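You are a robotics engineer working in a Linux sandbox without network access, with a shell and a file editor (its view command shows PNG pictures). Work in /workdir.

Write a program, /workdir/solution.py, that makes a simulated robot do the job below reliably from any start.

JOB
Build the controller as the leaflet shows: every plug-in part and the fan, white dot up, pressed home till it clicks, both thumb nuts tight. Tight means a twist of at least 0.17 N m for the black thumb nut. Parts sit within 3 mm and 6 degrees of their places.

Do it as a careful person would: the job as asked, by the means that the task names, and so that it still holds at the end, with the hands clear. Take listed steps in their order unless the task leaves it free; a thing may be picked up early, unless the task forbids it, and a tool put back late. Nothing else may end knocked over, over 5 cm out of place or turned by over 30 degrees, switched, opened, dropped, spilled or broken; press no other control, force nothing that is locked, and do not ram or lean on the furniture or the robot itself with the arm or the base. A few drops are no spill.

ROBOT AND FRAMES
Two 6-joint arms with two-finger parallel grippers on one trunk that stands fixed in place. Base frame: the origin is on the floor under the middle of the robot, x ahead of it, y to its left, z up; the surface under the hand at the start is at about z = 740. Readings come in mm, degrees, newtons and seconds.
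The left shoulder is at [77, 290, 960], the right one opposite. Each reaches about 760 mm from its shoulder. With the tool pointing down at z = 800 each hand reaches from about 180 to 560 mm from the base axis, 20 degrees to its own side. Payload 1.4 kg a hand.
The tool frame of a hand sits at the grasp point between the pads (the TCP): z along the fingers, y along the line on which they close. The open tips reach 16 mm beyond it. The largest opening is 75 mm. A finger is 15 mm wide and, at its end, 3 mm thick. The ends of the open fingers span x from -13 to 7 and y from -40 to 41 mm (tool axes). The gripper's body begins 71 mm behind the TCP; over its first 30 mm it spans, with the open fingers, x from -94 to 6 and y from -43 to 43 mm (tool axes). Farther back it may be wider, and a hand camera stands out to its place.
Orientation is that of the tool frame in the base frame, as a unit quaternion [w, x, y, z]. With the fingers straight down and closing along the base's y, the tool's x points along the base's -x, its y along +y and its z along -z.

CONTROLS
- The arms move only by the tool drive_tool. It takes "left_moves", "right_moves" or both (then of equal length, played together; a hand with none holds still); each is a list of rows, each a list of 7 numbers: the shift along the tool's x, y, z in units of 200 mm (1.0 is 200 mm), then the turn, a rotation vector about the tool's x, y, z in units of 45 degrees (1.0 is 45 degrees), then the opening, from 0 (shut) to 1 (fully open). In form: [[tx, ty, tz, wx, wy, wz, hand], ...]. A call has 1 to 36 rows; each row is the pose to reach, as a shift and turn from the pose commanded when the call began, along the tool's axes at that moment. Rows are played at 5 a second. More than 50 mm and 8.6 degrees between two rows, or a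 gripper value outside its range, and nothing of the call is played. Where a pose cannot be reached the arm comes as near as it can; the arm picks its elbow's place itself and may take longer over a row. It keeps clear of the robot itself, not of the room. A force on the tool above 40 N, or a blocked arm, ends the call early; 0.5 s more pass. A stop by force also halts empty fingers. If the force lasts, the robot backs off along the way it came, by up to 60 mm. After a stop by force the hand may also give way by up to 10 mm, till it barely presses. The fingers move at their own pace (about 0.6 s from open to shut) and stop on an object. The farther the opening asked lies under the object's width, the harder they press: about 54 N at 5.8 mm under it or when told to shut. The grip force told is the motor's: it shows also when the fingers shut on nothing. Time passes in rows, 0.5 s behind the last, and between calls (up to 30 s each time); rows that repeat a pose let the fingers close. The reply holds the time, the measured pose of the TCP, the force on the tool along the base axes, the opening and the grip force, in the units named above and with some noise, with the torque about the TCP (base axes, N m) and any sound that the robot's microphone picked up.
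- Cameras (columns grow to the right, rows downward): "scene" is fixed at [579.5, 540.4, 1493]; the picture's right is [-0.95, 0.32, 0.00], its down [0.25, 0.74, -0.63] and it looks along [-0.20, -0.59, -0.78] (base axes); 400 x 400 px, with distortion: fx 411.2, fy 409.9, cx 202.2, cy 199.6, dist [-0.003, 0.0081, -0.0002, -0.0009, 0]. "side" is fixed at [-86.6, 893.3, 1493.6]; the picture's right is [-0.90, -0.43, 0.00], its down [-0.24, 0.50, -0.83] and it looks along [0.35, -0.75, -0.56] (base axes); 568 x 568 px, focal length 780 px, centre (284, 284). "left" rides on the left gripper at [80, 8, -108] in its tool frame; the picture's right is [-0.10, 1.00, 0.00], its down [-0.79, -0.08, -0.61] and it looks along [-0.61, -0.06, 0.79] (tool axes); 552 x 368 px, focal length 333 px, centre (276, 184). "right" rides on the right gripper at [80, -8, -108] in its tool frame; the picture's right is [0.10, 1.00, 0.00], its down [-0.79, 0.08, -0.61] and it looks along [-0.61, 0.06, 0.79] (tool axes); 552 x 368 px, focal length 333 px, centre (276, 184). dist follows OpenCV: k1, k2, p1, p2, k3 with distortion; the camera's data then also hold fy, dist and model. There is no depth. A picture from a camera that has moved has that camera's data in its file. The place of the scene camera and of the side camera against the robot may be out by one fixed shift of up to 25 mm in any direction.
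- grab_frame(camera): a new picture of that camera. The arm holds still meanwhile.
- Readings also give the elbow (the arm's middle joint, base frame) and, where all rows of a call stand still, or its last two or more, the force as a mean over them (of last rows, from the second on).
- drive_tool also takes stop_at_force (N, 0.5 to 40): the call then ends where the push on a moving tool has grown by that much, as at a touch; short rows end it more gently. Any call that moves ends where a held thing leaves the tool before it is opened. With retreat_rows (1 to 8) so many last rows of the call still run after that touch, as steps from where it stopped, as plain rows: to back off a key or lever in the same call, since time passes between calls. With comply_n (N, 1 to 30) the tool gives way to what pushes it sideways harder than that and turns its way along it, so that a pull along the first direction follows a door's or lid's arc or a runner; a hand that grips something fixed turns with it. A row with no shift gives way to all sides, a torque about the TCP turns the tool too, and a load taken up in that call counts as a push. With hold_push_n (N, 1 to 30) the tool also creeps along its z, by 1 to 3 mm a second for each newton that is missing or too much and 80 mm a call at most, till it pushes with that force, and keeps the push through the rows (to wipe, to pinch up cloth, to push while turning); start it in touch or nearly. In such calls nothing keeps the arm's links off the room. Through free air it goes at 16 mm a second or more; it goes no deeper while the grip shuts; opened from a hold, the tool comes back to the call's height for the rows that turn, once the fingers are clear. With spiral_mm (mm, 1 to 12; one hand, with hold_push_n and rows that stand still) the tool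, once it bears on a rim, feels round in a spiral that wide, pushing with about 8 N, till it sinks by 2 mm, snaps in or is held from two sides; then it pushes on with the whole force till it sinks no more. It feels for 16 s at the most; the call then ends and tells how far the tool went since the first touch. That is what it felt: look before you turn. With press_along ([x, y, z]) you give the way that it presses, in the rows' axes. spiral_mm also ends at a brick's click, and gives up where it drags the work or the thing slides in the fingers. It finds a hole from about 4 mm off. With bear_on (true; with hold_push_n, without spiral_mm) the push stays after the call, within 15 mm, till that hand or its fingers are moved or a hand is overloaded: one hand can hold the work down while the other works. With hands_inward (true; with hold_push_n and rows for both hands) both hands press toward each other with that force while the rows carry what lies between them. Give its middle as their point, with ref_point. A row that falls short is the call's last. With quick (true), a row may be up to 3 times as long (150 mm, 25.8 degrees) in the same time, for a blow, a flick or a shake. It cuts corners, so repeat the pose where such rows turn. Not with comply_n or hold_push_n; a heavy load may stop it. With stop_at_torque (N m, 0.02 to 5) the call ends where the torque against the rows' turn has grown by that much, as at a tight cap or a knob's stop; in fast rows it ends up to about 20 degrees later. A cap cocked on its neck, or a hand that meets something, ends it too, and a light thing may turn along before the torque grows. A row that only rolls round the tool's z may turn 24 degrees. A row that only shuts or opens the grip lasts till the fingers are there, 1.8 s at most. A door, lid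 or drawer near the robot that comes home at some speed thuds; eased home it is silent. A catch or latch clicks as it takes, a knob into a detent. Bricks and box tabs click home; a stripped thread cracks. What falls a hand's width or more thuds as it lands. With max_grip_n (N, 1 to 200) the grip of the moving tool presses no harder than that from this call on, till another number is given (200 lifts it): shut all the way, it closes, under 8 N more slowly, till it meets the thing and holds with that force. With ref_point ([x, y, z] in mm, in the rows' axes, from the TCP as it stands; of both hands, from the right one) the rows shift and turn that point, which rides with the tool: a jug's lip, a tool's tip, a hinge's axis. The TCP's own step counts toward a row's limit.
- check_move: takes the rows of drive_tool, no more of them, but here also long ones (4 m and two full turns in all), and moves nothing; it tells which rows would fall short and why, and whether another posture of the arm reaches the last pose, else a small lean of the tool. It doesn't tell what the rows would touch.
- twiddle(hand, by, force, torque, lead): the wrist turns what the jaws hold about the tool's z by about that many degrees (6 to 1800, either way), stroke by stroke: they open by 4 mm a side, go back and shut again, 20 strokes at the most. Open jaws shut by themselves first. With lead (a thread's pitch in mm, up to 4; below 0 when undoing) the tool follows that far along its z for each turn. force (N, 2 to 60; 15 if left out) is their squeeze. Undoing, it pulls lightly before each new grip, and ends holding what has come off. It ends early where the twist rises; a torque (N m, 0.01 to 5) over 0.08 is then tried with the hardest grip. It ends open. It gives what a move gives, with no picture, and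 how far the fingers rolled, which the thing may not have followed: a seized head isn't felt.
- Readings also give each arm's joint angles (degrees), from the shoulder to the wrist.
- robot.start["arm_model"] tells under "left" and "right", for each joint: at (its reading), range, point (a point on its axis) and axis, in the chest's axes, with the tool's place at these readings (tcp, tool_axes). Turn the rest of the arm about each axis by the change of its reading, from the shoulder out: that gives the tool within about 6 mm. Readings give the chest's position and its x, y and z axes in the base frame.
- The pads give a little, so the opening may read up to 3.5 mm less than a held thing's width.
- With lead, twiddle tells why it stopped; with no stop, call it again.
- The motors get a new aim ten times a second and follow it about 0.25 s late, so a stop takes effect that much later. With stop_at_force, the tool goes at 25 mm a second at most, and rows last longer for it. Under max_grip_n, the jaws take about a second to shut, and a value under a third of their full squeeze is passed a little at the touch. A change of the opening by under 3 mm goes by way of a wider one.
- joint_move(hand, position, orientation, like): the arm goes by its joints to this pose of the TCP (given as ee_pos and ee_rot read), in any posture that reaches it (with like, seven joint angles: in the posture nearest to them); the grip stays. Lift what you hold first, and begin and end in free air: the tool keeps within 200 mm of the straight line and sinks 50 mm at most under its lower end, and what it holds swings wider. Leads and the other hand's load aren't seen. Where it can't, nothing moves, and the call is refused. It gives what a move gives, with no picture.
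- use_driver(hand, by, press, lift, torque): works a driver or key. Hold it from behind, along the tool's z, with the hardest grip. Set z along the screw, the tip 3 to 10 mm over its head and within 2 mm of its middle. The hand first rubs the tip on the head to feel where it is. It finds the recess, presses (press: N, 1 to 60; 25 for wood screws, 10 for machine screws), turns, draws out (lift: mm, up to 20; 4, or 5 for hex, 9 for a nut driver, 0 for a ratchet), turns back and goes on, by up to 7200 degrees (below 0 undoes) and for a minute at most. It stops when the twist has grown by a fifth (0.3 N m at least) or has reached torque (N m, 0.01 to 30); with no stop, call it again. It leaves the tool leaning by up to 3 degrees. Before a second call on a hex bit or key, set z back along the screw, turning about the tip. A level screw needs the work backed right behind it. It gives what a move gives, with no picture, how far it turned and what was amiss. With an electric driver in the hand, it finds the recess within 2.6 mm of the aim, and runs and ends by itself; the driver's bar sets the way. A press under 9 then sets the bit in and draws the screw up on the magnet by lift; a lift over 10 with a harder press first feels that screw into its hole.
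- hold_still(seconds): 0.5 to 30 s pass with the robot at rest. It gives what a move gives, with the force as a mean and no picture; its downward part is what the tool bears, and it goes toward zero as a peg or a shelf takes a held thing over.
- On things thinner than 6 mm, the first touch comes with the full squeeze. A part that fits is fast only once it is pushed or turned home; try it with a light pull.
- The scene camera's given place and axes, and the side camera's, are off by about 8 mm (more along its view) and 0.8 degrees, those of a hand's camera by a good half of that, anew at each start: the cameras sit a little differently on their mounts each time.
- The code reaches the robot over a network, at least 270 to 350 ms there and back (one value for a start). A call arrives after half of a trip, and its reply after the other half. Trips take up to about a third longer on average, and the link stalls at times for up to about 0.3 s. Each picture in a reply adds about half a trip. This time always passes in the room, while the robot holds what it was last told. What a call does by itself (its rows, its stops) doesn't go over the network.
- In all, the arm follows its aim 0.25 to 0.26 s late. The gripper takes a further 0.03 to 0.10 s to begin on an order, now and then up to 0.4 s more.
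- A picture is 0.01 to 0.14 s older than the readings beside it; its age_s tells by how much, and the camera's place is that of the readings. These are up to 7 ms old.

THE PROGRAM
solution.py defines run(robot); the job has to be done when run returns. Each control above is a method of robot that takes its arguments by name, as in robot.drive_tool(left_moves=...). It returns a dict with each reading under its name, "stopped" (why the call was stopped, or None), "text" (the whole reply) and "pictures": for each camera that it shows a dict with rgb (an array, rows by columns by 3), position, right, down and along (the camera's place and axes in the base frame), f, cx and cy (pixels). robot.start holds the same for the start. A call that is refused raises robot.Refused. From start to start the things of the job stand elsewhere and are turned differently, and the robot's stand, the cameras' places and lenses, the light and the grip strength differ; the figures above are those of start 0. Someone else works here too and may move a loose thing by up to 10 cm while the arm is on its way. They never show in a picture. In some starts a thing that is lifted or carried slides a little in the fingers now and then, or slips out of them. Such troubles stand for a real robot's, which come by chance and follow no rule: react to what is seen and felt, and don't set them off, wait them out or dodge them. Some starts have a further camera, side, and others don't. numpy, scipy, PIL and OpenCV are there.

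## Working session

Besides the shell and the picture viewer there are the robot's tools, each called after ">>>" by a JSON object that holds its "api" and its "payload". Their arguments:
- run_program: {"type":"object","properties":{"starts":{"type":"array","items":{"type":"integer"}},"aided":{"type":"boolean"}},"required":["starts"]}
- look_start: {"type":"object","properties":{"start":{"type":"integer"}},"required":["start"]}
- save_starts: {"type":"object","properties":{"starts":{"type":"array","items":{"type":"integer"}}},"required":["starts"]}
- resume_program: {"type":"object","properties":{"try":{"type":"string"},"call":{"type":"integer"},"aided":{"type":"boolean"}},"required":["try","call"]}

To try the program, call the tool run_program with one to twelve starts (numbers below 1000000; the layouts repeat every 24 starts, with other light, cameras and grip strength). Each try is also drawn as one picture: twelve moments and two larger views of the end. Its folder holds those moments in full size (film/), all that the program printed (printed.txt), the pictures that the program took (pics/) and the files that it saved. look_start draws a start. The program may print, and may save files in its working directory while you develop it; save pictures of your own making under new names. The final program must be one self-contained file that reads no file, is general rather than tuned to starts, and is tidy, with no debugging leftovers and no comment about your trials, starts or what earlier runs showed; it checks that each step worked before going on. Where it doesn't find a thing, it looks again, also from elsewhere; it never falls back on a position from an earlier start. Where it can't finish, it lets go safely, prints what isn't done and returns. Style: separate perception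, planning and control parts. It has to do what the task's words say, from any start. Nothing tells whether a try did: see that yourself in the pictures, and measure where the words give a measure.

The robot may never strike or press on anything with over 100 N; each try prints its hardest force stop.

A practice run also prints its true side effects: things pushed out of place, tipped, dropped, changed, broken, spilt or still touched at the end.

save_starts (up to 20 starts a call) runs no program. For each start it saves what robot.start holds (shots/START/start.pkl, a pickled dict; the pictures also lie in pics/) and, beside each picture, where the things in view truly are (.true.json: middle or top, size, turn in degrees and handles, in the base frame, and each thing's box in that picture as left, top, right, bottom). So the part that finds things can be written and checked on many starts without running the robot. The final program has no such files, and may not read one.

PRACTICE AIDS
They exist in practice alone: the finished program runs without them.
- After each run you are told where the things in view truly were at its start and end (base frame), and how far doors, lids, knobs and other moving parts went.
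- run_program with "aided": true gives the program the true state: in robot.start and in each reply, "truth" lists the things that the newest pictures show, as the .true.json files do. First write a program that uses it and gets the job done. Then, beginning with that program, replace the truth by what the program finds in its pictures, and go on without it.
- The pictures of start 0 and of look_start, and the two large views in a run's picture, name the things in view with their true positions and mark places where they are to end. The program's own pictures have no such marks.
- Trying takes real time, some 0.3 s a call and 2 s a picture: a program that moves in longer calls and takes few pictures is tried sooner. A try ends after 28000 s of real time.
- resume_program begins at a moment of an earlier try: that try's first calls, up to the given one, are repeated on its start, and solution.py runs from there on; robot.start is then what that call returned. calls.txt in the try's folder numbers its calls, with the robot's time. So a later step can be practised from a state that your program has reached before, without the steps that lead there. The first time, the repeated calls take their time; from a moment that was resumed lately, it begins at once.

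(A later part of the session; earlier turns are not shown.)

```bash
cd /workdir/dev; cat src/75_arms.py
```

```text
class Arms:
    """Moves the hands through free air, one at a time, and takes their pictures."""

    def __init__(self, robot):
        self.link, self.world = Link(robot), World()
        self.planner = Planner(self.world)
        self.hands = {name: Hand(self.link, self.world, name) for name in HANDS}
        self.busy = HANDS[0]

    def calibrate(self, hand):
        """Finds how the camera sits on the hand."""
        eye, support = locate_camera(Picture(self.link.robot.start['pictures'][hand.name]), hand.name, hand.width)
        if support < 0.5:
            self.park(hand)
            eye, support = max((eye, support), locate_camera(hand.picture(), hand.name, hand.width), key=lambda found: found[1])
        hand.arm.eye = eye

    def go(self, hand, T, opening=None):
        end = hand.arm.joints_for(T)
        if not end.any():
            raise Mishap('a pose is out of reach')
        hand.opening = hand.opening if opening is None else opening
        hand.relax()
        if not hand.follow(self.planner.route(hand.name, joints_for(hand.name, hand.aim), end, max(hand.opening, hand.width))):
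            raise Mishap('a hand was stopped on its way')
        hand.relax()

    def park(self, hand):
        side = SIDE[hand.name]
        T = pose(rz(50 * side) @ DOWN, (230, 480 * side, 960))
        if hand.miss(T) > 60:
            self.go(hand, T)

    def use(self, name):
        """That hand, once the other one is out of its way."""
        self.park(self.hands[HANDS[1 - HANDS.index(name)]])
        self.busy = name
        return self.hands[name]

    def look(self, hand):
        picture = hand.picture()
        self.world.observe(picture)
        return picture


class Scout:
    """Takes the cameras to where things are to be seen."""

    # Poses of the left hand that show its half of the table: x, y, z, pitch, yaw.
    TOURS = (((220, 230, 970, 5, 5), (300, 200, 990, 0, 45), (470, 320, 960, -27, 0), (460, 240, 950, -10, 30), (450, 160, 950, -7, 20),
              (270, 80, 950, 15, 20)),
             ((250, 400, 930, 5, 40), (400, 400, 930, -10, 40), (520, 330, 930, -25, -20), (510, 140, 930, -20, -30),
              (380, 250, 920, 0, -40), (370, 60, 920, 0, -50), (260, 170, 930, 15, -30)))

    def __init__(self, arms):
        self.arms, self.world, self.finder = arms, arms.world, Finder(arms.world)

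    def tour(self, stops):
        pictures = []
        for name in sorted(HANDS, key=lambda name: name != self.arms.busy):
            hand, side = self.arms.use(name), SIDE[name]
            for x, y, z, pitch, yaw in stops:
                self.arms.go(hand, pose(rz(yaw * side) @ ry(pitch) @ DOWN, (x, y * side, z)), 0)
                pictures.append(self.arms.look(hand))
        return pictures

    def views(self, point, distance, count, earlier=()):
        """The earlier pictures of a place, and more of it from other sides."""
        pictures = list(earlier)
        for _ in range(count):
            name, tool = self.arms.planner.viewpoint(point, distance, [picture.camera for picture in pictures], self.arms.busy)
            if name:
                hand = self.arms.use(name)
                self.arms.go(hand, tool, 0)
                pictures.append(self.arms.look(hand))
        return pictures

    def survey(self):
        """Looks over the whole table and enters all that is on it."""
        world, finder, pictures = self.world, self.finder, []
        for stops in self.TOURS:
            pictures += self.tour(stops)
            if finder.set_up(pictures):
                break
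        else:
            raise Defeat('the base, the board, the bridge or the holders were not found')
        finder.find_fixtures(pictures)
        unclear = []
        for name in ('fan', 'nut', 'processor', 'driver', 'fuse', 'relay', 'terminal', 'spacer'):
            for sighting in finder.sightings(pictures, KINDS[name]):
                if sighting.clear and world.lacks(KINDS[name]):
                    finder.enter(Thing(KINDS[name], None), sighting)
                else:
                    unclear.append((KINDS[name], sighting.middle))
        for kind, point in unclear:
            if world.lacks(kind):
                self.examine(Thing(kind, None), point)

    def confirm(self, thing, distance):
        """Whether a new picture, or a second one, shows the thing where it is thought to be."""
        thing.confirmed, pictures = False, []
        for _ in range(2):
            pictures = pictures if thing.confirmed else self.views(thing.middle, distance, 1, pictures)
        return thing.confirmed

    def examine(self, thing, point):
        """Looks closely at a place; True if the thing is there. Then the world holds its pose."""
        if thing.kind.large:
            return self.confirm(thing, 250)
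        self.world.forget(thing)
        pictures = []
        for count in (2, 1):
            pictures = self.views(point, 190, count, pictures)
            best = self.finder.identify(pictures, thing.kind, point, True)
            if not best.clear and pictures:
                best = max([best, *self.finder.sightings(pictures, thing.kind)], key=lambda sighting: sighting.merit)
            if best.clear and np.linalg.norm(best.middle - point) < 25:
                self.finder.enter(thing, best, pictures[-1])
                return True
            if best.merit < 0.4:
                break
            point, pictures = best.middle, pictures if np.linalg.norm(best.middle - point) < 25 else pictures[-1:]
        return False

    def search(self, thing):
        """Looks for a thing that is not where it was thought to be: round that place first, then everywhere."""
        for stops in [None] * (thing.pose is not None) + list(self.TOURS):
            if thing not in self.world.assembly():
                self.world.forget(thing)
            pictures = self.tour(stops) if stops else self.views(np.r_[thing.middle[:2], TABLE_TOP + 20], 300, 3)
            if thing.kind.large:
                if self.finder.relocate(pictures, thing) and self.examine(thing, thing.middle):
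                    return True
            elif any(self.examine(thing, sighting.middle) for sighting in self.finder.sightings(pictures, thing.kind)[:3]
                     if sighting.merit > (0.3 if stops else 0.7)):
                return True
        return False

    def update(self, thing):
        return self.examine(thing, thing.middle) or self.search(thing)

    def fetch(self, kind):
        """A loose thing of that kind that has just been seen."""
        world = self.world
        for thing in [thing for thing in world.things if thing.misses > 1 and thing.kind.colour and thing.kind is not kind]:
            self.update(thing)
        loose = [thing for thing in world.of_kind(kind.name) if not thing.built_in]
        thing = min(loose, key=lambda thing: len(thing.failures), default=Thing(kind, None))
        if not (self.update(thing) if loose else self.search(thing)):
            raise Mishap(f'no {kind.name} was found')
        return thing


class Fitter:
    """Takes things up and puts them in place."""

    TIGHT = 0.3
    THREAD_PITCH, THREAD_START = 1.0, 7.0

    def __init__(self, arms):
        self.arms, self.world, self.planner, self.link = arms, arms.world, arms.planner, arms.link
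        self.hand = self.thing = self.origin = self.width = None

    def pick(self, transfer):
        hand, thing = self.arms.use(transfer.hand), transfer.thing
        self.hand, self.thing, self.width = hand, thing, transfer.width

        def tool():
            return thing.pose @ transfer.take @ transfer.grasp

        thing.failures.append((hand.name, tool()))
        self.arms.go(hand, raised(tool(), HOVER), self.width + 2 * FINGER_PLAY)
        self.arms.look(hand)
        if thing.misses:
            raise Mishap(f'the {thing.kind.name} is no longer there')
        hand.line(raised(tool(), 14))
        hand.settle(raised(tool(), 14), 1)
        if hand.miss(raised(tool(), 14)) > 6 or not hand.line(tool(), 8, raised(tool(), 14)) or hand.settle(tool()) > 5:
            raise Mishap(f'the hand did not get round the {thing.kind.name}')
        hand.set_opening(0)
        if not -4.5 < hand.width - self.width < 2:
            hand.set_opening(max(self.width, hand.width) + 2 * FINGER_PLAY)
            raise Mishap(f'the fingers missed the {thing.kind.name}')
        thing.failures.pop()
        self.origin = thing.pose @ transfer.take
        self.world.take(thing, hand.name, inv(hand.pose) @ self.origin, inv(transfer.grasp))
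        self.lift(hand)

    def lift(self, hand):
        """Raises a hand; over the posts, so far that its load is clear of them."""
        load, rise = self.world.load_of(hand.name), HOVER
        if load:
            corners = apply(inv(self.world.one('base').pose) @ hand.pose @ load.grip, load.shape.corners)
            if any((corners[:, :2].min(0) < post).all() and (corners[:, :2].max(0) > post).all() for post in POSTS):
                rise = max(POST_TOP + 12 - corners[:, 2].min(), 5)
        hand.line(raised(hand.pose, rise))

    def let_go(self, T):
        """Opens the hand without a jerk, and leaves the thing at T."""
        hand = self.hand
        hand.play([shift(z=0.3) @ hand.reading])
        self.world.put(self.thing, T, spread(1, 1, 1.5, 1, 1, 0.01 if self.thing.kind.round else 2))
        hand.set_opening(self.width + 2 * FINGER_PLAY + 4 * self.thing.kind.round)
        self.lift(hand)

    def tool_at(self, T, height):
        return shift(z=height) @ T @ inv(self.thing.grip)

    def height_over(self, T):
        return (self.hand.pose @ self.thing.grip)[2, 3] - T[2, 3]

    def set_down(self, T):
        hand = self.hand
        self.arms.go(hand, self.tool_at(T, 25))
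        self.arms.look(hand)
        hand.line(self.tool_at(T, 4), 10)
        hand.push(4, [np.eye(4)] * 7)
        self.let_go(hand.pose @ self.thing.grip)

    def put_down_here(self):
        """Lowers whatever is still held till it rests, and lets go."""
        if self.thing and self.thing.hand:
            for _ in range(4):
                self.hand.push(4, [np.eye(4)] * 20)
            self.let_go(self.hand.pose @ self.thing.grip)

    def align(self, place, height):
        """Brings the load over its place, which is looked at anew."""
        hand = self.hand
        for _ in range(3):
            hand.line(self.tool_at(place(), height))
            hand.settle(self.tool_at(place(), height), 1.5)
            self.arms.look(hand)
            if not self.planner.suits(hand.name, self.thing, place(), self.width):
                raise Mishap(f'the {self.thing.kind.name} sits badly in the fingers')
            if hand.miss(self.tool_at(place(), height)) < 2:
                break
        if not any(thing.confirmed or not thing.misses for thing in self.world.assembly()):
            raise Mishap('the controller is no longer there')
        if hand.settle(self.tool_at(place(), height), 0.6) > 5:
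            raise Mishap(f'the hand did not get to the place of the {self.thing.kind.name}')

    def plug_in(self, step, place):
        """Presses the load into its socket till it clicks."""
        hand, clicks = self.hand, self.link.clicks
        for _ in range(3):
            self.align(place, step.rim + 5)
            hand.line(self.tool_at(place(), step.rim + 2))
            hand.push(25, spiral_mm=3)
            if self.link.clicks == clicks and self.height_over(place()) < step.rim - 2:
                hand.push(30, [np.eye(4)] * 10)
            if self.link.clicks > clicks:
                return
            hand.line(shift(z=step.rim + 5 - self.height_over(place())) @ hand.pose)
        raise Mishap(f'the {self.thing.kind.name} did not click home')

    def wiggle(self, size, turning):
        """Presses the load down lightly while moving it to and fro, so that it finds and follows a post."""
        middle, times = (self.hand.pose @ self.thing.grip)[:3, 3], np.arange(15)
        swell = size * np.clip(np.minimum(times - 2, 14 - times) / 2, 0, 1)
        moves = [shift(s * np.sin(1.1 * t), s * np.cos(1.1 * t)) @ about(rz(turning * s * np.sin(0.65 * t)), middle) for t, s in zip(times, swell)]
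        self.hand.push(4, moves)

    def slip_on(self, step, place, bottom=0.0):
        """Lowers the load over the posts, down to `bottom`. Where it lands on their tips, it tries again a little aside."""
        hand, turning = self.hand, 0.6 * self.thing.kind.large
        for trial in range(14):
            radius, angle = 0.7 * np.sqrt(trial), 2.4 * trial
            aside = flat(radius * np.cos(angle), radius * np.sin(angle), 0, turning * radius * np.sin(1.7 * trial))
            self.align(lambda: place() @ aside, step.rim + 4)
            height, stuck = step.rim, 0
            while stuck < (1 if height > step.rim - 3 else 4):
                self.wiggle(1.6 + 0.5 * stuck, turning)
                height, before = self.height_over(place()), height
                stuck = stuck + 1 if height > before - 1 else 0
                if height < bottom + 3:
                    return
            hand.line(shift(z=step.rim + 5 - height) @ hand.pose, 8)
        raise Mishap(f'the {self.thing.kind.name} did not go onto the posts')

    def screw_down(self, low, high):
        """Turns a nut that sits on its thread, in strokes between the wrist's limits, till it is tight."""
        hand, grip, frame = self.hand, self.thing.grip, self.hand.pose @ self.thing.grip
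        frame, angle, frictions = flat(*frame[:3, 3], yaw_of(frame) - high), high, []

        def tool(yaw, sink=0.0):
            return shift(z=-sink) @ frame @ pose(rz(yaw)) @ inv(grip)

        def turn_to(end, press=0.0, **options):
            nonlocal frame, angle
            yaws = np.linspace(angle, end, int((angle - end) / 8) + 2)[1:]
            free = hand.play([hand.reading_at(tool(yaw, press + (angle - yaw) / 360 * self.THREAD_PITCH)) for yaw in yaws], **options)
            if not free:
                end = low - 30 + (yaw_of(inv(frame) @ hand.pose @ grip) - low + 30) % 360
            frame, angle = shift(z=(end - angle) / 360 * self.THREAD_PITCH) @ frame, end
            return free

        def make_room():
            nonlocal angle
            if angle < low + 8:
                hand.opening = self.width + 2 * FINGER_PLAY + 2
                hand.play([hand.reading_at(tool(yaw)) for yaw in (angle, *np.linspace(angle, high, int((high - angle) / 20) + 2))])
                hand.settle(tool(high), 1)
                hand.set_opening(0)
                angle = high

        for stroke in range(int(2 * 360 * self.THREAD_START / self.THREAD_PITCH / (high - low))):
            make_room()
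            if turn_to(low, 1.5 * (stroke == 0), stop_at_torque=0.15):
                frictions.append(hand.torque)
                continue
            for _ in range(16):
                make_room()
                turn_to(angle - 5)
                hand.play([hand.aim] * 3)
                if hand.torque > self.TIGHT + max(np.median(frictions or [0.1]), 0):
                    return True
        return False

    def mount(self, step, turn):
        """Takes the load to its place, makes it fast there and lets go. Returns how it is turned in its seat."""
        hand, thing, tight = self.hand, self.thing, True
        if step.screwed:
            low, high = self.planner.roll_range(hand.name, thing, shift(z=4) @ step.goal(self.world))
            if high - low < 60:
                raise Mishap('the wrist has no room to turn the nut')
            turn = pose(rz(high))

        def place():
            return step.goal(self.world) @ turn

        thing.failures.append((hand.name, self.tool_at(place(), 0)))
        self.arms.go(hand, self.tool_at(place(), step.rim + 18))
        if step.screwed:
            self.slip_on(step, place, self.THREAD_START)
            tight = self.screw_down(low, high)
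        elif step.on_posts:
            self.slip_on(step, place)
            hand.push(5)
        else:
            self.plug_in(step, place)
        self.let_go(place())
        self.arms.look(hand)
        if not tight:
            raise Defeat('a nut did not get tight')
        return turn

    def recover(self):
        """Ends a failed attempt with the hand empty and in free air. Returns the thing if it has slipped out."""
        hand, thing, lost = self.hand, self.thing, None
        if hand and thing.hand and hand.width < 1.5:
            thing.pose, lost = hand.pose @ thing.grip, thing
            self.world.forget(thing)
        for hand in self.arms.hands.values():
            if hand.pose[2, 3] < TABLE_TOP + 110 or self.world.load_of(hand.name):
                self.lift(hand)
        if thing and thing.hand:
            self.set_down(self.origin)
        return lost
```

```bash
cd /workdir/dev; cat src/30_shapes.py src/50_world.py
```

```text
# ======================================================================================================================
# The things and the hand
# ======================================================================================================================

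OTHER, GREEN, BLACK, GREY, METAL, WHITE, YELLOW, ORANGE, RED, PURPLE, BLUE, HOLE, MIRROR = range(13)

TABLE_TOP, MAT_THICKNESS, REST_HEIGHT = 740.0, 9.0, 8.0
PLUGS = {'processor': (42, 8), 'driver': (8, 16), 'fuse': (14, 4.4), 'relay': (13, 9), 'terminal': (12, 8)}
# The sockets on the board, in the leaflet's order.
SOCKETS = [('processor', -44, 34.3), ('driver', -66, -32), ('driver', -30, -32), ('driver', 6, -32),
           ('fuse', 54, 2.1), ('relay', 52, 36.3), ('terminal', 44, -36), ('terminal', 80, -36)]
PLUG_HEIGHT, SOCKET_HEIGHT, FRAME_HEIGHT = 6.5, 7.0, 6.0
POSTS = [(92, 6), (-92, 6)]
BASE_THICKNESS, POST_TOP, STANDOFF = 6.8, 71.5, 9.2
BOARD_THICKNESS, BRIDGE_THICKNESS = 1.6, 3.0
SPACER_LENGTH, NUT_HEIGHT = 44.0, 14.0


def dot(x, y, diameter, z, stuff, facing=1):
    return rod(x, y, diameter, z, z + 0.02 * facing, stuff, 12 if diameter < 12 else 24)


def board_solids():
    solids = [box(0, 0, 203.5, 111.6, -BOARD_THICKNESS, 0, GREEN), box(10, 10, 26, 26, 0, 20, MIRROR)]
    for kind, x, y in SOCKETS:
        solids += walls(x, y, PLUGS[kind][0] + 5.45, PLUGS[kind][1] + 5.45, 2.2, 0, SOCKET_HEIGHT, BLACK, 0.75)
    return solids + [dot(x, y, 6.9, 0, HOLE) for x, y in POSTS]


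def base_solids():
    solids = [box(0, 0, 216, 126, -BASE_THICKNESS, 0, GREY), box(0, -60.25, 216.05, 5.95, -4.5, 0.8, YELLOW)]
    solids += [rod(x, y, 7.8, 0, STANDOFF, METAL, 6, 30) for x in (-88.2, 0, 88.2) for y in (-47.2, 47.2)]
    solids += [rod(x, y, 11.6, 0, STANDOFF, METAL, 6, 30) for x, y in POSTS]
    return solids + [rod(x, y, 5.9, STANDOFF, POST_TOP - 1, METAL, 12) for x, y in POSTS]


def bridge_solids():
    solids = [box(0, 0, 204, 50, -BRIDGE_THICKNESS, 0, WHITE), dot(0, 0, 33.8, 0, OTHER)]
    return solids + [dot(x, 0, 7, 0, HOLE) for x, _ in POSTS] + walls(0, 0, 46.5, 46.5, 2.8, 0, FRAME_HEIGHT, WHITE, 0.8)


def holder_solids():
    """The empty holders that are fixed on the mat."""
    places = [('fuse', -50, -60), ('terminal', 0, -60), ('terminal', 50, -60), ('driver', -50, 0), ('driver', 0, 0),
              ('driver', 50, 0), ('processor', -20, 55), ('relay', 55, 55)]
    return [wall for kind, x, y in places
            for wall in walls(x, y, PLUGS[kind][0] + 17.5, PLUGS[kind][1] + 17.5, 8.25, 0, 6, BLACK, 0.75)]


def plug_in(kind, *solids):
    return [box(0, 0, *PLUGS[kind], 0, PLUG_HEIGHT, BLACK), *solids]


def bore(diameter, length):
    return [dot(0, 0, diameter, length, HOLE), dot(0, 0, diameter, 0, HOLE, -1)]


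class Kind:
    """A sort of thing. It looks the same in `turns` turns about its z.

    Each of `holds` names a block that the fingers may pinch: (axes to close along, x, y, length, width, bottom, top).
    Closing along the `weak_axis` gives a less steady hold."""

    def __init__(self, name, solids, count=1, turns=1, holds=(), colour=None, weak_axis=None):
        self.name, self.shape, self.count, self.colour = name, Shape(solids), count, colour
        self.holds, self.weak_axis = holds, weak_axis
        self.symmetries = np.array([pose(rz(360 * k / turns)) for k in range(turns)])
        self.round = turns > 4
        self.large = self.shape.radius > 60
        self.least_support = 0.33 if colour == WHITE else 0.5


KINDS = {kind.name: kind for kind in (
    Kind('holders', holder_solids()),
    Kind('base', base_solids()),
    Kind('board', board_solids(), holds=[('xy', 10, 10, 26, 26, 0, 20)], weak_axis='y'),
    Kind('bridge', bridge_solids(), turns=2, weak_axis='x',
         holds=[('x', 0, 0, 46.5, 30, 0, FRAME_HEIGHT), ('y', 0, 0, 24, 50, -BRIDGE_THICKNESS, 0)]),
    Kind('processor', plug_in('processor', box(0, 0, 52, 22, PLUG_HEIGHT, 8.1, BLUE), box(6.5, 0, 30, 16, 8.1, 17.6, METAL),
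                              box(-19.5, 0, 11.5, 11.5, 8.1, 17, METAL)),
         holds=[('y', 1, 0, 19, 16, 8.1, 17.6), ('y', 0, 0, 16, 22, PLUG_HEIGHT, 8.1), ('x', 0, 0, 52, 16, PLUG_HEIGHT, 8.1)], colour=BLUE),
    Kind('driver', plug_in('driver', box(0, 0, 16, 22, PLUG_HEIGHT, 8.1, PURPLE),
                           *[box(0, 4.2 * k, 13.7, 1.5, 8.1, 19.3, PURPLE) for k in range(-2, 3)]),
         3, 2, [('xy', 0, 0, 13.7, 18.3, 8.1, 19.3), ('xy', 0, 0, 16, 22, PLUG_HEIGHT, 8.1), ('xy', 0, 0, 8, 16, 0, PLUG_HEIGHT)], PURPLE),
    Kind('fuse', plug_in('fuse', box(0, 0, 19, 6, PLUG_HEIGHT, 19.6, RED)), 1, 2, [('xy', 0, 0, 19, 6, PLUG_HEIGHT, 19.6)], RED),
    Kind('relay', plug_in('relay', box(0, 0, 19, 15.5, PLUG_HEIGHT, 22, YELLOW)), 1, 2, [('xy', 0, 0, 19, 15.5, PLUG_HEIGHT, 22)], YELLOW),
    Kind('terminal', plug_in('terminal', box(0, 0, 16, 12.3, PLUG_HEIGHT, 21.6, ORANGE)),
         2, 2, [('xy', 0, 0, 16, 12.3, PLUG_HEIGHT, 21.6)], ORANGE),
    Kind('spacer', [rod(0, 0, 14, 0, SPACER_LENGTH, WHITE, 20), *bore(7, SPACER_LENGTH)],
         2, 24, [('y', 0, 0, 2, 14, 20, SPACER_LENGTH)], WHITE),
    Kind('nut', [rod(0, 0, 24.9, 4, NUT_HEIGHT, BLACK, 12, 15), rod(0, 0, 14, 0, 4, BLACK, 12, 15), *bore(6.4, NUT_HEIGHT)],
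         2, 24, [('y', 0, 0, 4, 23.7, 4, NUT_HEIGHT)], BLACK),
    Kind('fan', [box(0, 0, 39.4, 39.4, 0, 19.5, BLACK), dot(0, 0, 16.8, 19.5, WHITE)], 1, 4, [('y', 0, 0, 24, 39.6, 0, 19.5)], BLACK))}

# The mat with its two pegs, in the frame of the holders.
MAT = Shape([box(236, -36, 638, 278, -MAT_THICKNESS, 0, OTHER)] + [rod(x, -127, 6, 0, 13, OTHER, 6) for x in (-35, 25)])

# The leaflet's card and the room that it takes with its stand; x points away from its printed face.
CARD, STAND = (Shape([Solid(*[[(x, y, z) for x, z in ((0, 0), (139.4, 262.2), (back, bottom))] for y in (-210, 210)], WHITE)])
               for back, bottom in ((139, 259), (190, 0)))
# The slab that carries both arms, with the room that the robot keeps round it, in the base frame.
TRUNK = Shape([box(50, 0, 220, 900, 822, 905, BLACK)])

# Sections through a finger, from its tip: z, x from and to, y from and to (counted from half the opening).
FINGER = ((16, -4.5, 6.5, 0.15, 2.8), (-11.2, -28.1, 7.2, 0.5, 7.4), (-47, -74, 8.2, 1.7, 21.8), (-53, -96, 8.2, 1.7, 25),
          (-67, -98, 8.2, 1.7, 25))
GRIPPER_FRONT = Shape([box(-60, 0, 80, 300, -90, -41, BLACK)])


def finger_solids(opening, play=0.0, sections=FINGER):
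    """Both fingers, with the room that they sweep when each opens by `play` more."""
    solids = []
    for s in (1, -1):
        rings = [[(x, s * (opening / 2 + y), z) for x, y in ((x0, y0), (x1, y0), (x1, y1 + play), (x0, y1 + play))]
                 for z, x0, x1, y0, y1 in sections]
        solids += [Solid(a, b, BLACK) for a, b in zip(rings, rings[1:])]
    return solids


@functools.lru_cache(None)
def hand_shape(opening, play=0.0):
    """Fingers, gripper body, wrist, and the camera with its bracket."""
    camera = [(91, -99.5), (106, -118.5), (84, -136), (69, -116.5)]
    return Shape(finger_solids(opening, play) + [box(-44, 0, 104, 100, -101, -60, BLACK), rod(-44, 0, 70, -200, -101, BLACK, 8),
                                                 Solid(*[[(x, y, z) for x, z in camera] for y in (-23, 23)], BLACK),
                                                 box(30, 0, 80, 24, -128, -116, BLACK)])


# ======================================================================================================================
# Perception: what is known of the arms and the things
# ======================================================================================================================

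class Thing:
    """A thing lies free, rides in a `hand` (at `grip` in the tool frame) or is built onto a `parent` (at `seat`)."""

    def __init__(self, kind, T):
        self.kind, self.shape, self.pose = kind, kind.shape, T
        self.rows = self.hand = self.grip = self.grip_doubt = self.parent = self.seat = None
        self.confirmed = self.built_in = False
        self.misses, self.failures = 0, []

    @property
    def middle(self):
        return apply(self.pose, self.shape.middle)


class World:
    """One Kalman filter over the errors of both arms and the poses of the things."""

    MEASURING_FLOOR = spread(0.15, 0.15, 0.2, 0.05, 0.05, 0.03)

    def __init__(self):
        self.arms = {hand: ArmModel(hand) for hand in HANDS}
        n = len(ArmModel.SIGMAS)
        self.arm_rows = {hand: np.arange(n) + k * n for k, hand in enumerate(HANDS)}
        self.cov = np.diag(np.tile(ArmModel.SIGMAS, 2) ** 2)
        self.last_joints = {hand: SQUARE_POSTURE for hand in HANDS}
        self.things, self.fixtures, self.rests = [], [(TRUNK, np.eye(4))], []

    def of_kind(self, name):
        return [thing for thing in self.things if thing.kind.name == name]

    def load_of(self, hand):
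        return next((thing for thing in self.things if thing.hand == hand), None)

    def one(self, name):
        return next(iter(self.of_kind(name)), None)

    def lacks(self, kind):
        return len(self.of_kind(kind.name)) < kind.count

    def assembly(self):
        """The base and the plates that are built onto it, from the bottom up."""
        return self.of_kind('base') + [thing for name in ('board', 'bridge') for thing in self.of_kind(name) if thing.built_in]

    def obstacles(self, without=()):
        things = [(thing.shape, thing.pose) for thing in self.things if not thing.hand and thing not in without]
        return things + self.fixtures + [(MAT, holders.pose) for holders in self.of_kind('holders')]

    def inside_mat(self, points):
        """How far each point lies inside the mat's edge."""
        local, edge = apply(inv(self.one('holders').pose), points)[..., :2], MAT.solids[0].corners[:, :2]
        return np.minimum(local - edge.min(0), edge.max(0) - local).min(-1)

    def ground(self, xy):
        """The height of the surface at each place: of the table, the mat, the base or the board."""
        height = np.full(np.shape(xy)[:-1], TABLE_TOP, np.float32)
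        plates = [(thing.shape, thing.pose) for thing in self.of_kind('base') + self.of_kind('board') if not thing.hand]
        for shape, T in [(MAT, self.one('holders').pose)] + plates:
            local, corners = (xy - T[:2, 3]) @ T[:2, :2], shape.solids[0].corners[:, :2]
            height = np.maximum(height, np.float32(T[2, 3]) * ((local > corners.min(0)) & (local < corners.max(0))).all(-1))
        return height

    def put(self, thing, T, doubt):
        """Takes a thing to lie free at T, whatever was known of it."""
        if thing.rows is None:
            thing.rows = np.arange(6) + len(self.cov)
            self.cov = np.pad(self.cov, (0, 6))
        if thing not in self.things:
            self.things.append(thing)
        thing.pose, thing.hand, thing.parent, thing.confirmed, thing.misses = T, None, None, False, 0
        self.cov[thing.rows] = self.cov[:, thing.rows] = 0
        self.loosen(thing, doubt)
        return thing

    def forget(self, thing):
        thing.hand = None
        if thing in self.things:
            self.things.remove(thing)

    def loosen(self, thing, doubt):
        self.cov[np.ix_(thing.rows, thing.rows)] += doubt

    def take(self, thing, hand, found, planned):
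        """A hand has shut on a thing that it `found` at this pose. The pads have drawn it into line, as was `planned`."""
        middle = apply(found, thing.shape.middle)
        middle[1] = apply(planned, thing.shape.middle)[1]
        R = turn_onto(found[:3, :3] @ planned[1, :3], [0, 1, 0]) @ found[:3, :3]
        thing.hand, thing.grip = hand, pose(R, middle - R @ thing.shape.middle)
        thing.grip_doubt = spread(1, 0.4, 0.7, 0.8, 1, 0.8, frame=thing.grip)

    def build_in(self, thing, parent, seat):
        """A plate stays a landmark of its own; a small thing goes with its parent from now on."""
        thing.built_in = True
        if not thing.kind.large:
            thing.parent, thing.seat, thing.pose = parent, seat, parent.pose @ seat

    def correct(self, change):
        for hand, arm in self.arms.items():
            arm.errors += change[self.arm_rows[hand]]
        for thing in self.things:
            thing.pose = thing.pose @ untwist(change[thing.rows])
        for thing in self.things:
            if thing.parent:
                thing.pose = thing.parent.pose @ thing.seat

    def pin(self, thing, axis, change, sigma):
        """Takes in that one number of a thing's twist has to change by so much."""
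        column = self.cov[:, thing.rows[axis]].copy()
        gain = column / (column[thing.rows[axis]] + sigma ** 2)
        self.correct(gain * change)
        self.cov -= np.outer(gain, column)

    def note_move(self, hand, joints):
        """The passing errors of an arm fade as its posture changes, and each joint that moves may take up its play."""
        moved, self.last_joints[hand] = np.abs(joints - self.last_joints[hand]), joints
        rows, kept = self.arm_rows[hand][ArmModel.PASSING], np.exp(-np.linalg.norm(moved) / 70)
        self.arms[hand].errors[ArmModel.PASSING] *= kept
        self.cov[rows] *= kept
        self.cov[:, rows] *= kept
        self.cov[rows, rows] += (1 - kept ** 2) * ArmModel.SIGMAS[ArmModel.PASSING] ** 2 + (0.02 + 0.05 * np.minimum(moved, 1)) ** 2

    def camera(self, picture):
        arm = self.arms[picture.hand]
        return arm.true_pose(picture.joints) @ arm.eye

    def around(self, picture, camera, thing, T):
        """The other things that overlap this one in the picture."""
        def bearing(shape, P):
            ray = apply(inv(camera) @ P, shape.middle)
            return unit(ray), np.arcsin(min(shape.radius / np.linalg.norm(ray), 1)) / RAD
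        ray, size = bearing(thing.shape, T)
        others = [(other, *bearing(other.shape, other.pose)) for other in self.things if other is not thing and not other.hand]
        return [(other.shape, inv(camera) @ other.pose) for other, ray_2, size_2 in others if angle_between(ray, ray_2) < size + size_2]

    def measure(self, picture, thing, extra_doubt=None, guess=None):
        """Fits a free thing to the picture and, if that works, corrects all that is known. Returns the fit."""
        arm, camera = self.arms[picture.hand], self.camera(picture)
        J = np.zeros((6, len(self.cov)))
        J[:, thing.rows] = np.eye(6)
        J[:, self.arm_rows[picture.hand]] = -adjoint(inv(thing.pose) @ camera @ inv(arm.eye)) @ arm.jacobian(picture.joints)
        doubt = J @ self.cov @ J.T + (0 if extra_doubt is None else extra_doubt)
        prior = doubt + self.MEASURING_FLOOR
        fit = Fit(picture, thing.shape, inv(camera) @ thing.pose, prior, self.around(picture, camera, thing, thing.pose), guess)
        if fit.good(thing.kind.least_support):
            if extra_doubt is not None:
                self.loosen(thing, extra_doubt)
            gain = self.cov @ J.T @ np.linalg.inv(prior)
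            self.correct(gain @ fit.twist)
            self.cov -= gain @ (prior - np.linalg.inv(np.linalg.inv(prior) + fit.information)) @ gain.T
            self.cov = (self.cov + self.cov.T) / 2
        return fit

    def measure_load(self, picture, thing, fingers):
        """Fits a held thing, which may have slid in the fingers."""
        to_camera, fits, to_thing = inv(self.arms[picture.hand].eye), [], adjoint(inv(thing.grip) @ shift(z=10))
        for slip, handicap in ((spread(0.3, 0.1, 0.3, 0.2, 0.7, 0.2), 0), (spread(4, 0.5, 4, 2, 10, 2), 0.1)):
            prior = thing.grip_doubt + to_thing @ slip @ to_thing.T
            fit = Fit(picture, thing.shape, to_camera @ thing.grip, prior, [(fingers, to_camera)])
            fits.append((fit.support - 0.006 * fit.surprise - handicap, fit, prior))
            if fit.good(0.75) and fit.surprise < 12:
                break
        _, fit, prior = max(fits, key=lambda entry: entry[0])
        if fit.good(thing.kind.least_support):
            thing.grip, thing.grip_doubt = inv(to_camera) @ fit.pose, np.linalg.inv(np.linalg.inv(prior) + fit.information)
        return fit

    def observe(self, picture):
        """Takes in a picture. Marks which of the things in view it confirms, and returns their fits."""
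        hand, fits = picture.hand, {}
        to_camera, load = inv(self.arms[hand].eye), self.load_of(hand)
        fingers = Shape(finger_solids(picture.opening))
        self.note_move(hand, picture.joints)
        picture.cover(GRIPPER_FRONT, to_camera)
        if load:
            fits[load] = self.measure_load(picture, load, fingers)
            picture.cover(load.shape, to_camera @ load.grip)
        picture.cover(fingers, to_camera)
        for thing in sorted(self.things, key=lambda t: self.nearness(picture, t), reverse=True):
            if not thing.hand and not thing.parent and self.nearness(picture, thing) > 0:
                fit = self.measure(picture, thing)
                if fit.seen > 30 and not fit.good(thing.kind.least_support) and thing.kind.name != 'holders':
                    fit = self.measure(picture, thing, spread(5, 5, 0.2, 0.2, 0.2, 3 if thing.kind.large else 10, frame=thing.pose))
                fits[thing] = fit
        for thing, fit in fits.items():
            thing.confirmed = fit.good(thing.kind.least_support)
            thing.misses = 0 if thing.confirmed else thing.misses + (fit.seen > 100 and fit.support < 0.3)
        picture.camera = self.camera(picture)
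        return fits

    def nearness(self, picture, thing):
        """How large a thing shows in the picture; 0 if too little of it is there to be of use."""
        points = apply(inv(self.camera(picture)) @ thing.pose, thing.shape.points)
        share = np.mean(picture.shows(picture.project(points)) & (points[:, 2] > 40))
        size = thing.shape.radius * picture.f / max(points[:, 2].mean(), 40)
        return share * size if share > (0.25 if thing.kind.large else 0.7) and size > 12 else 0.0
```

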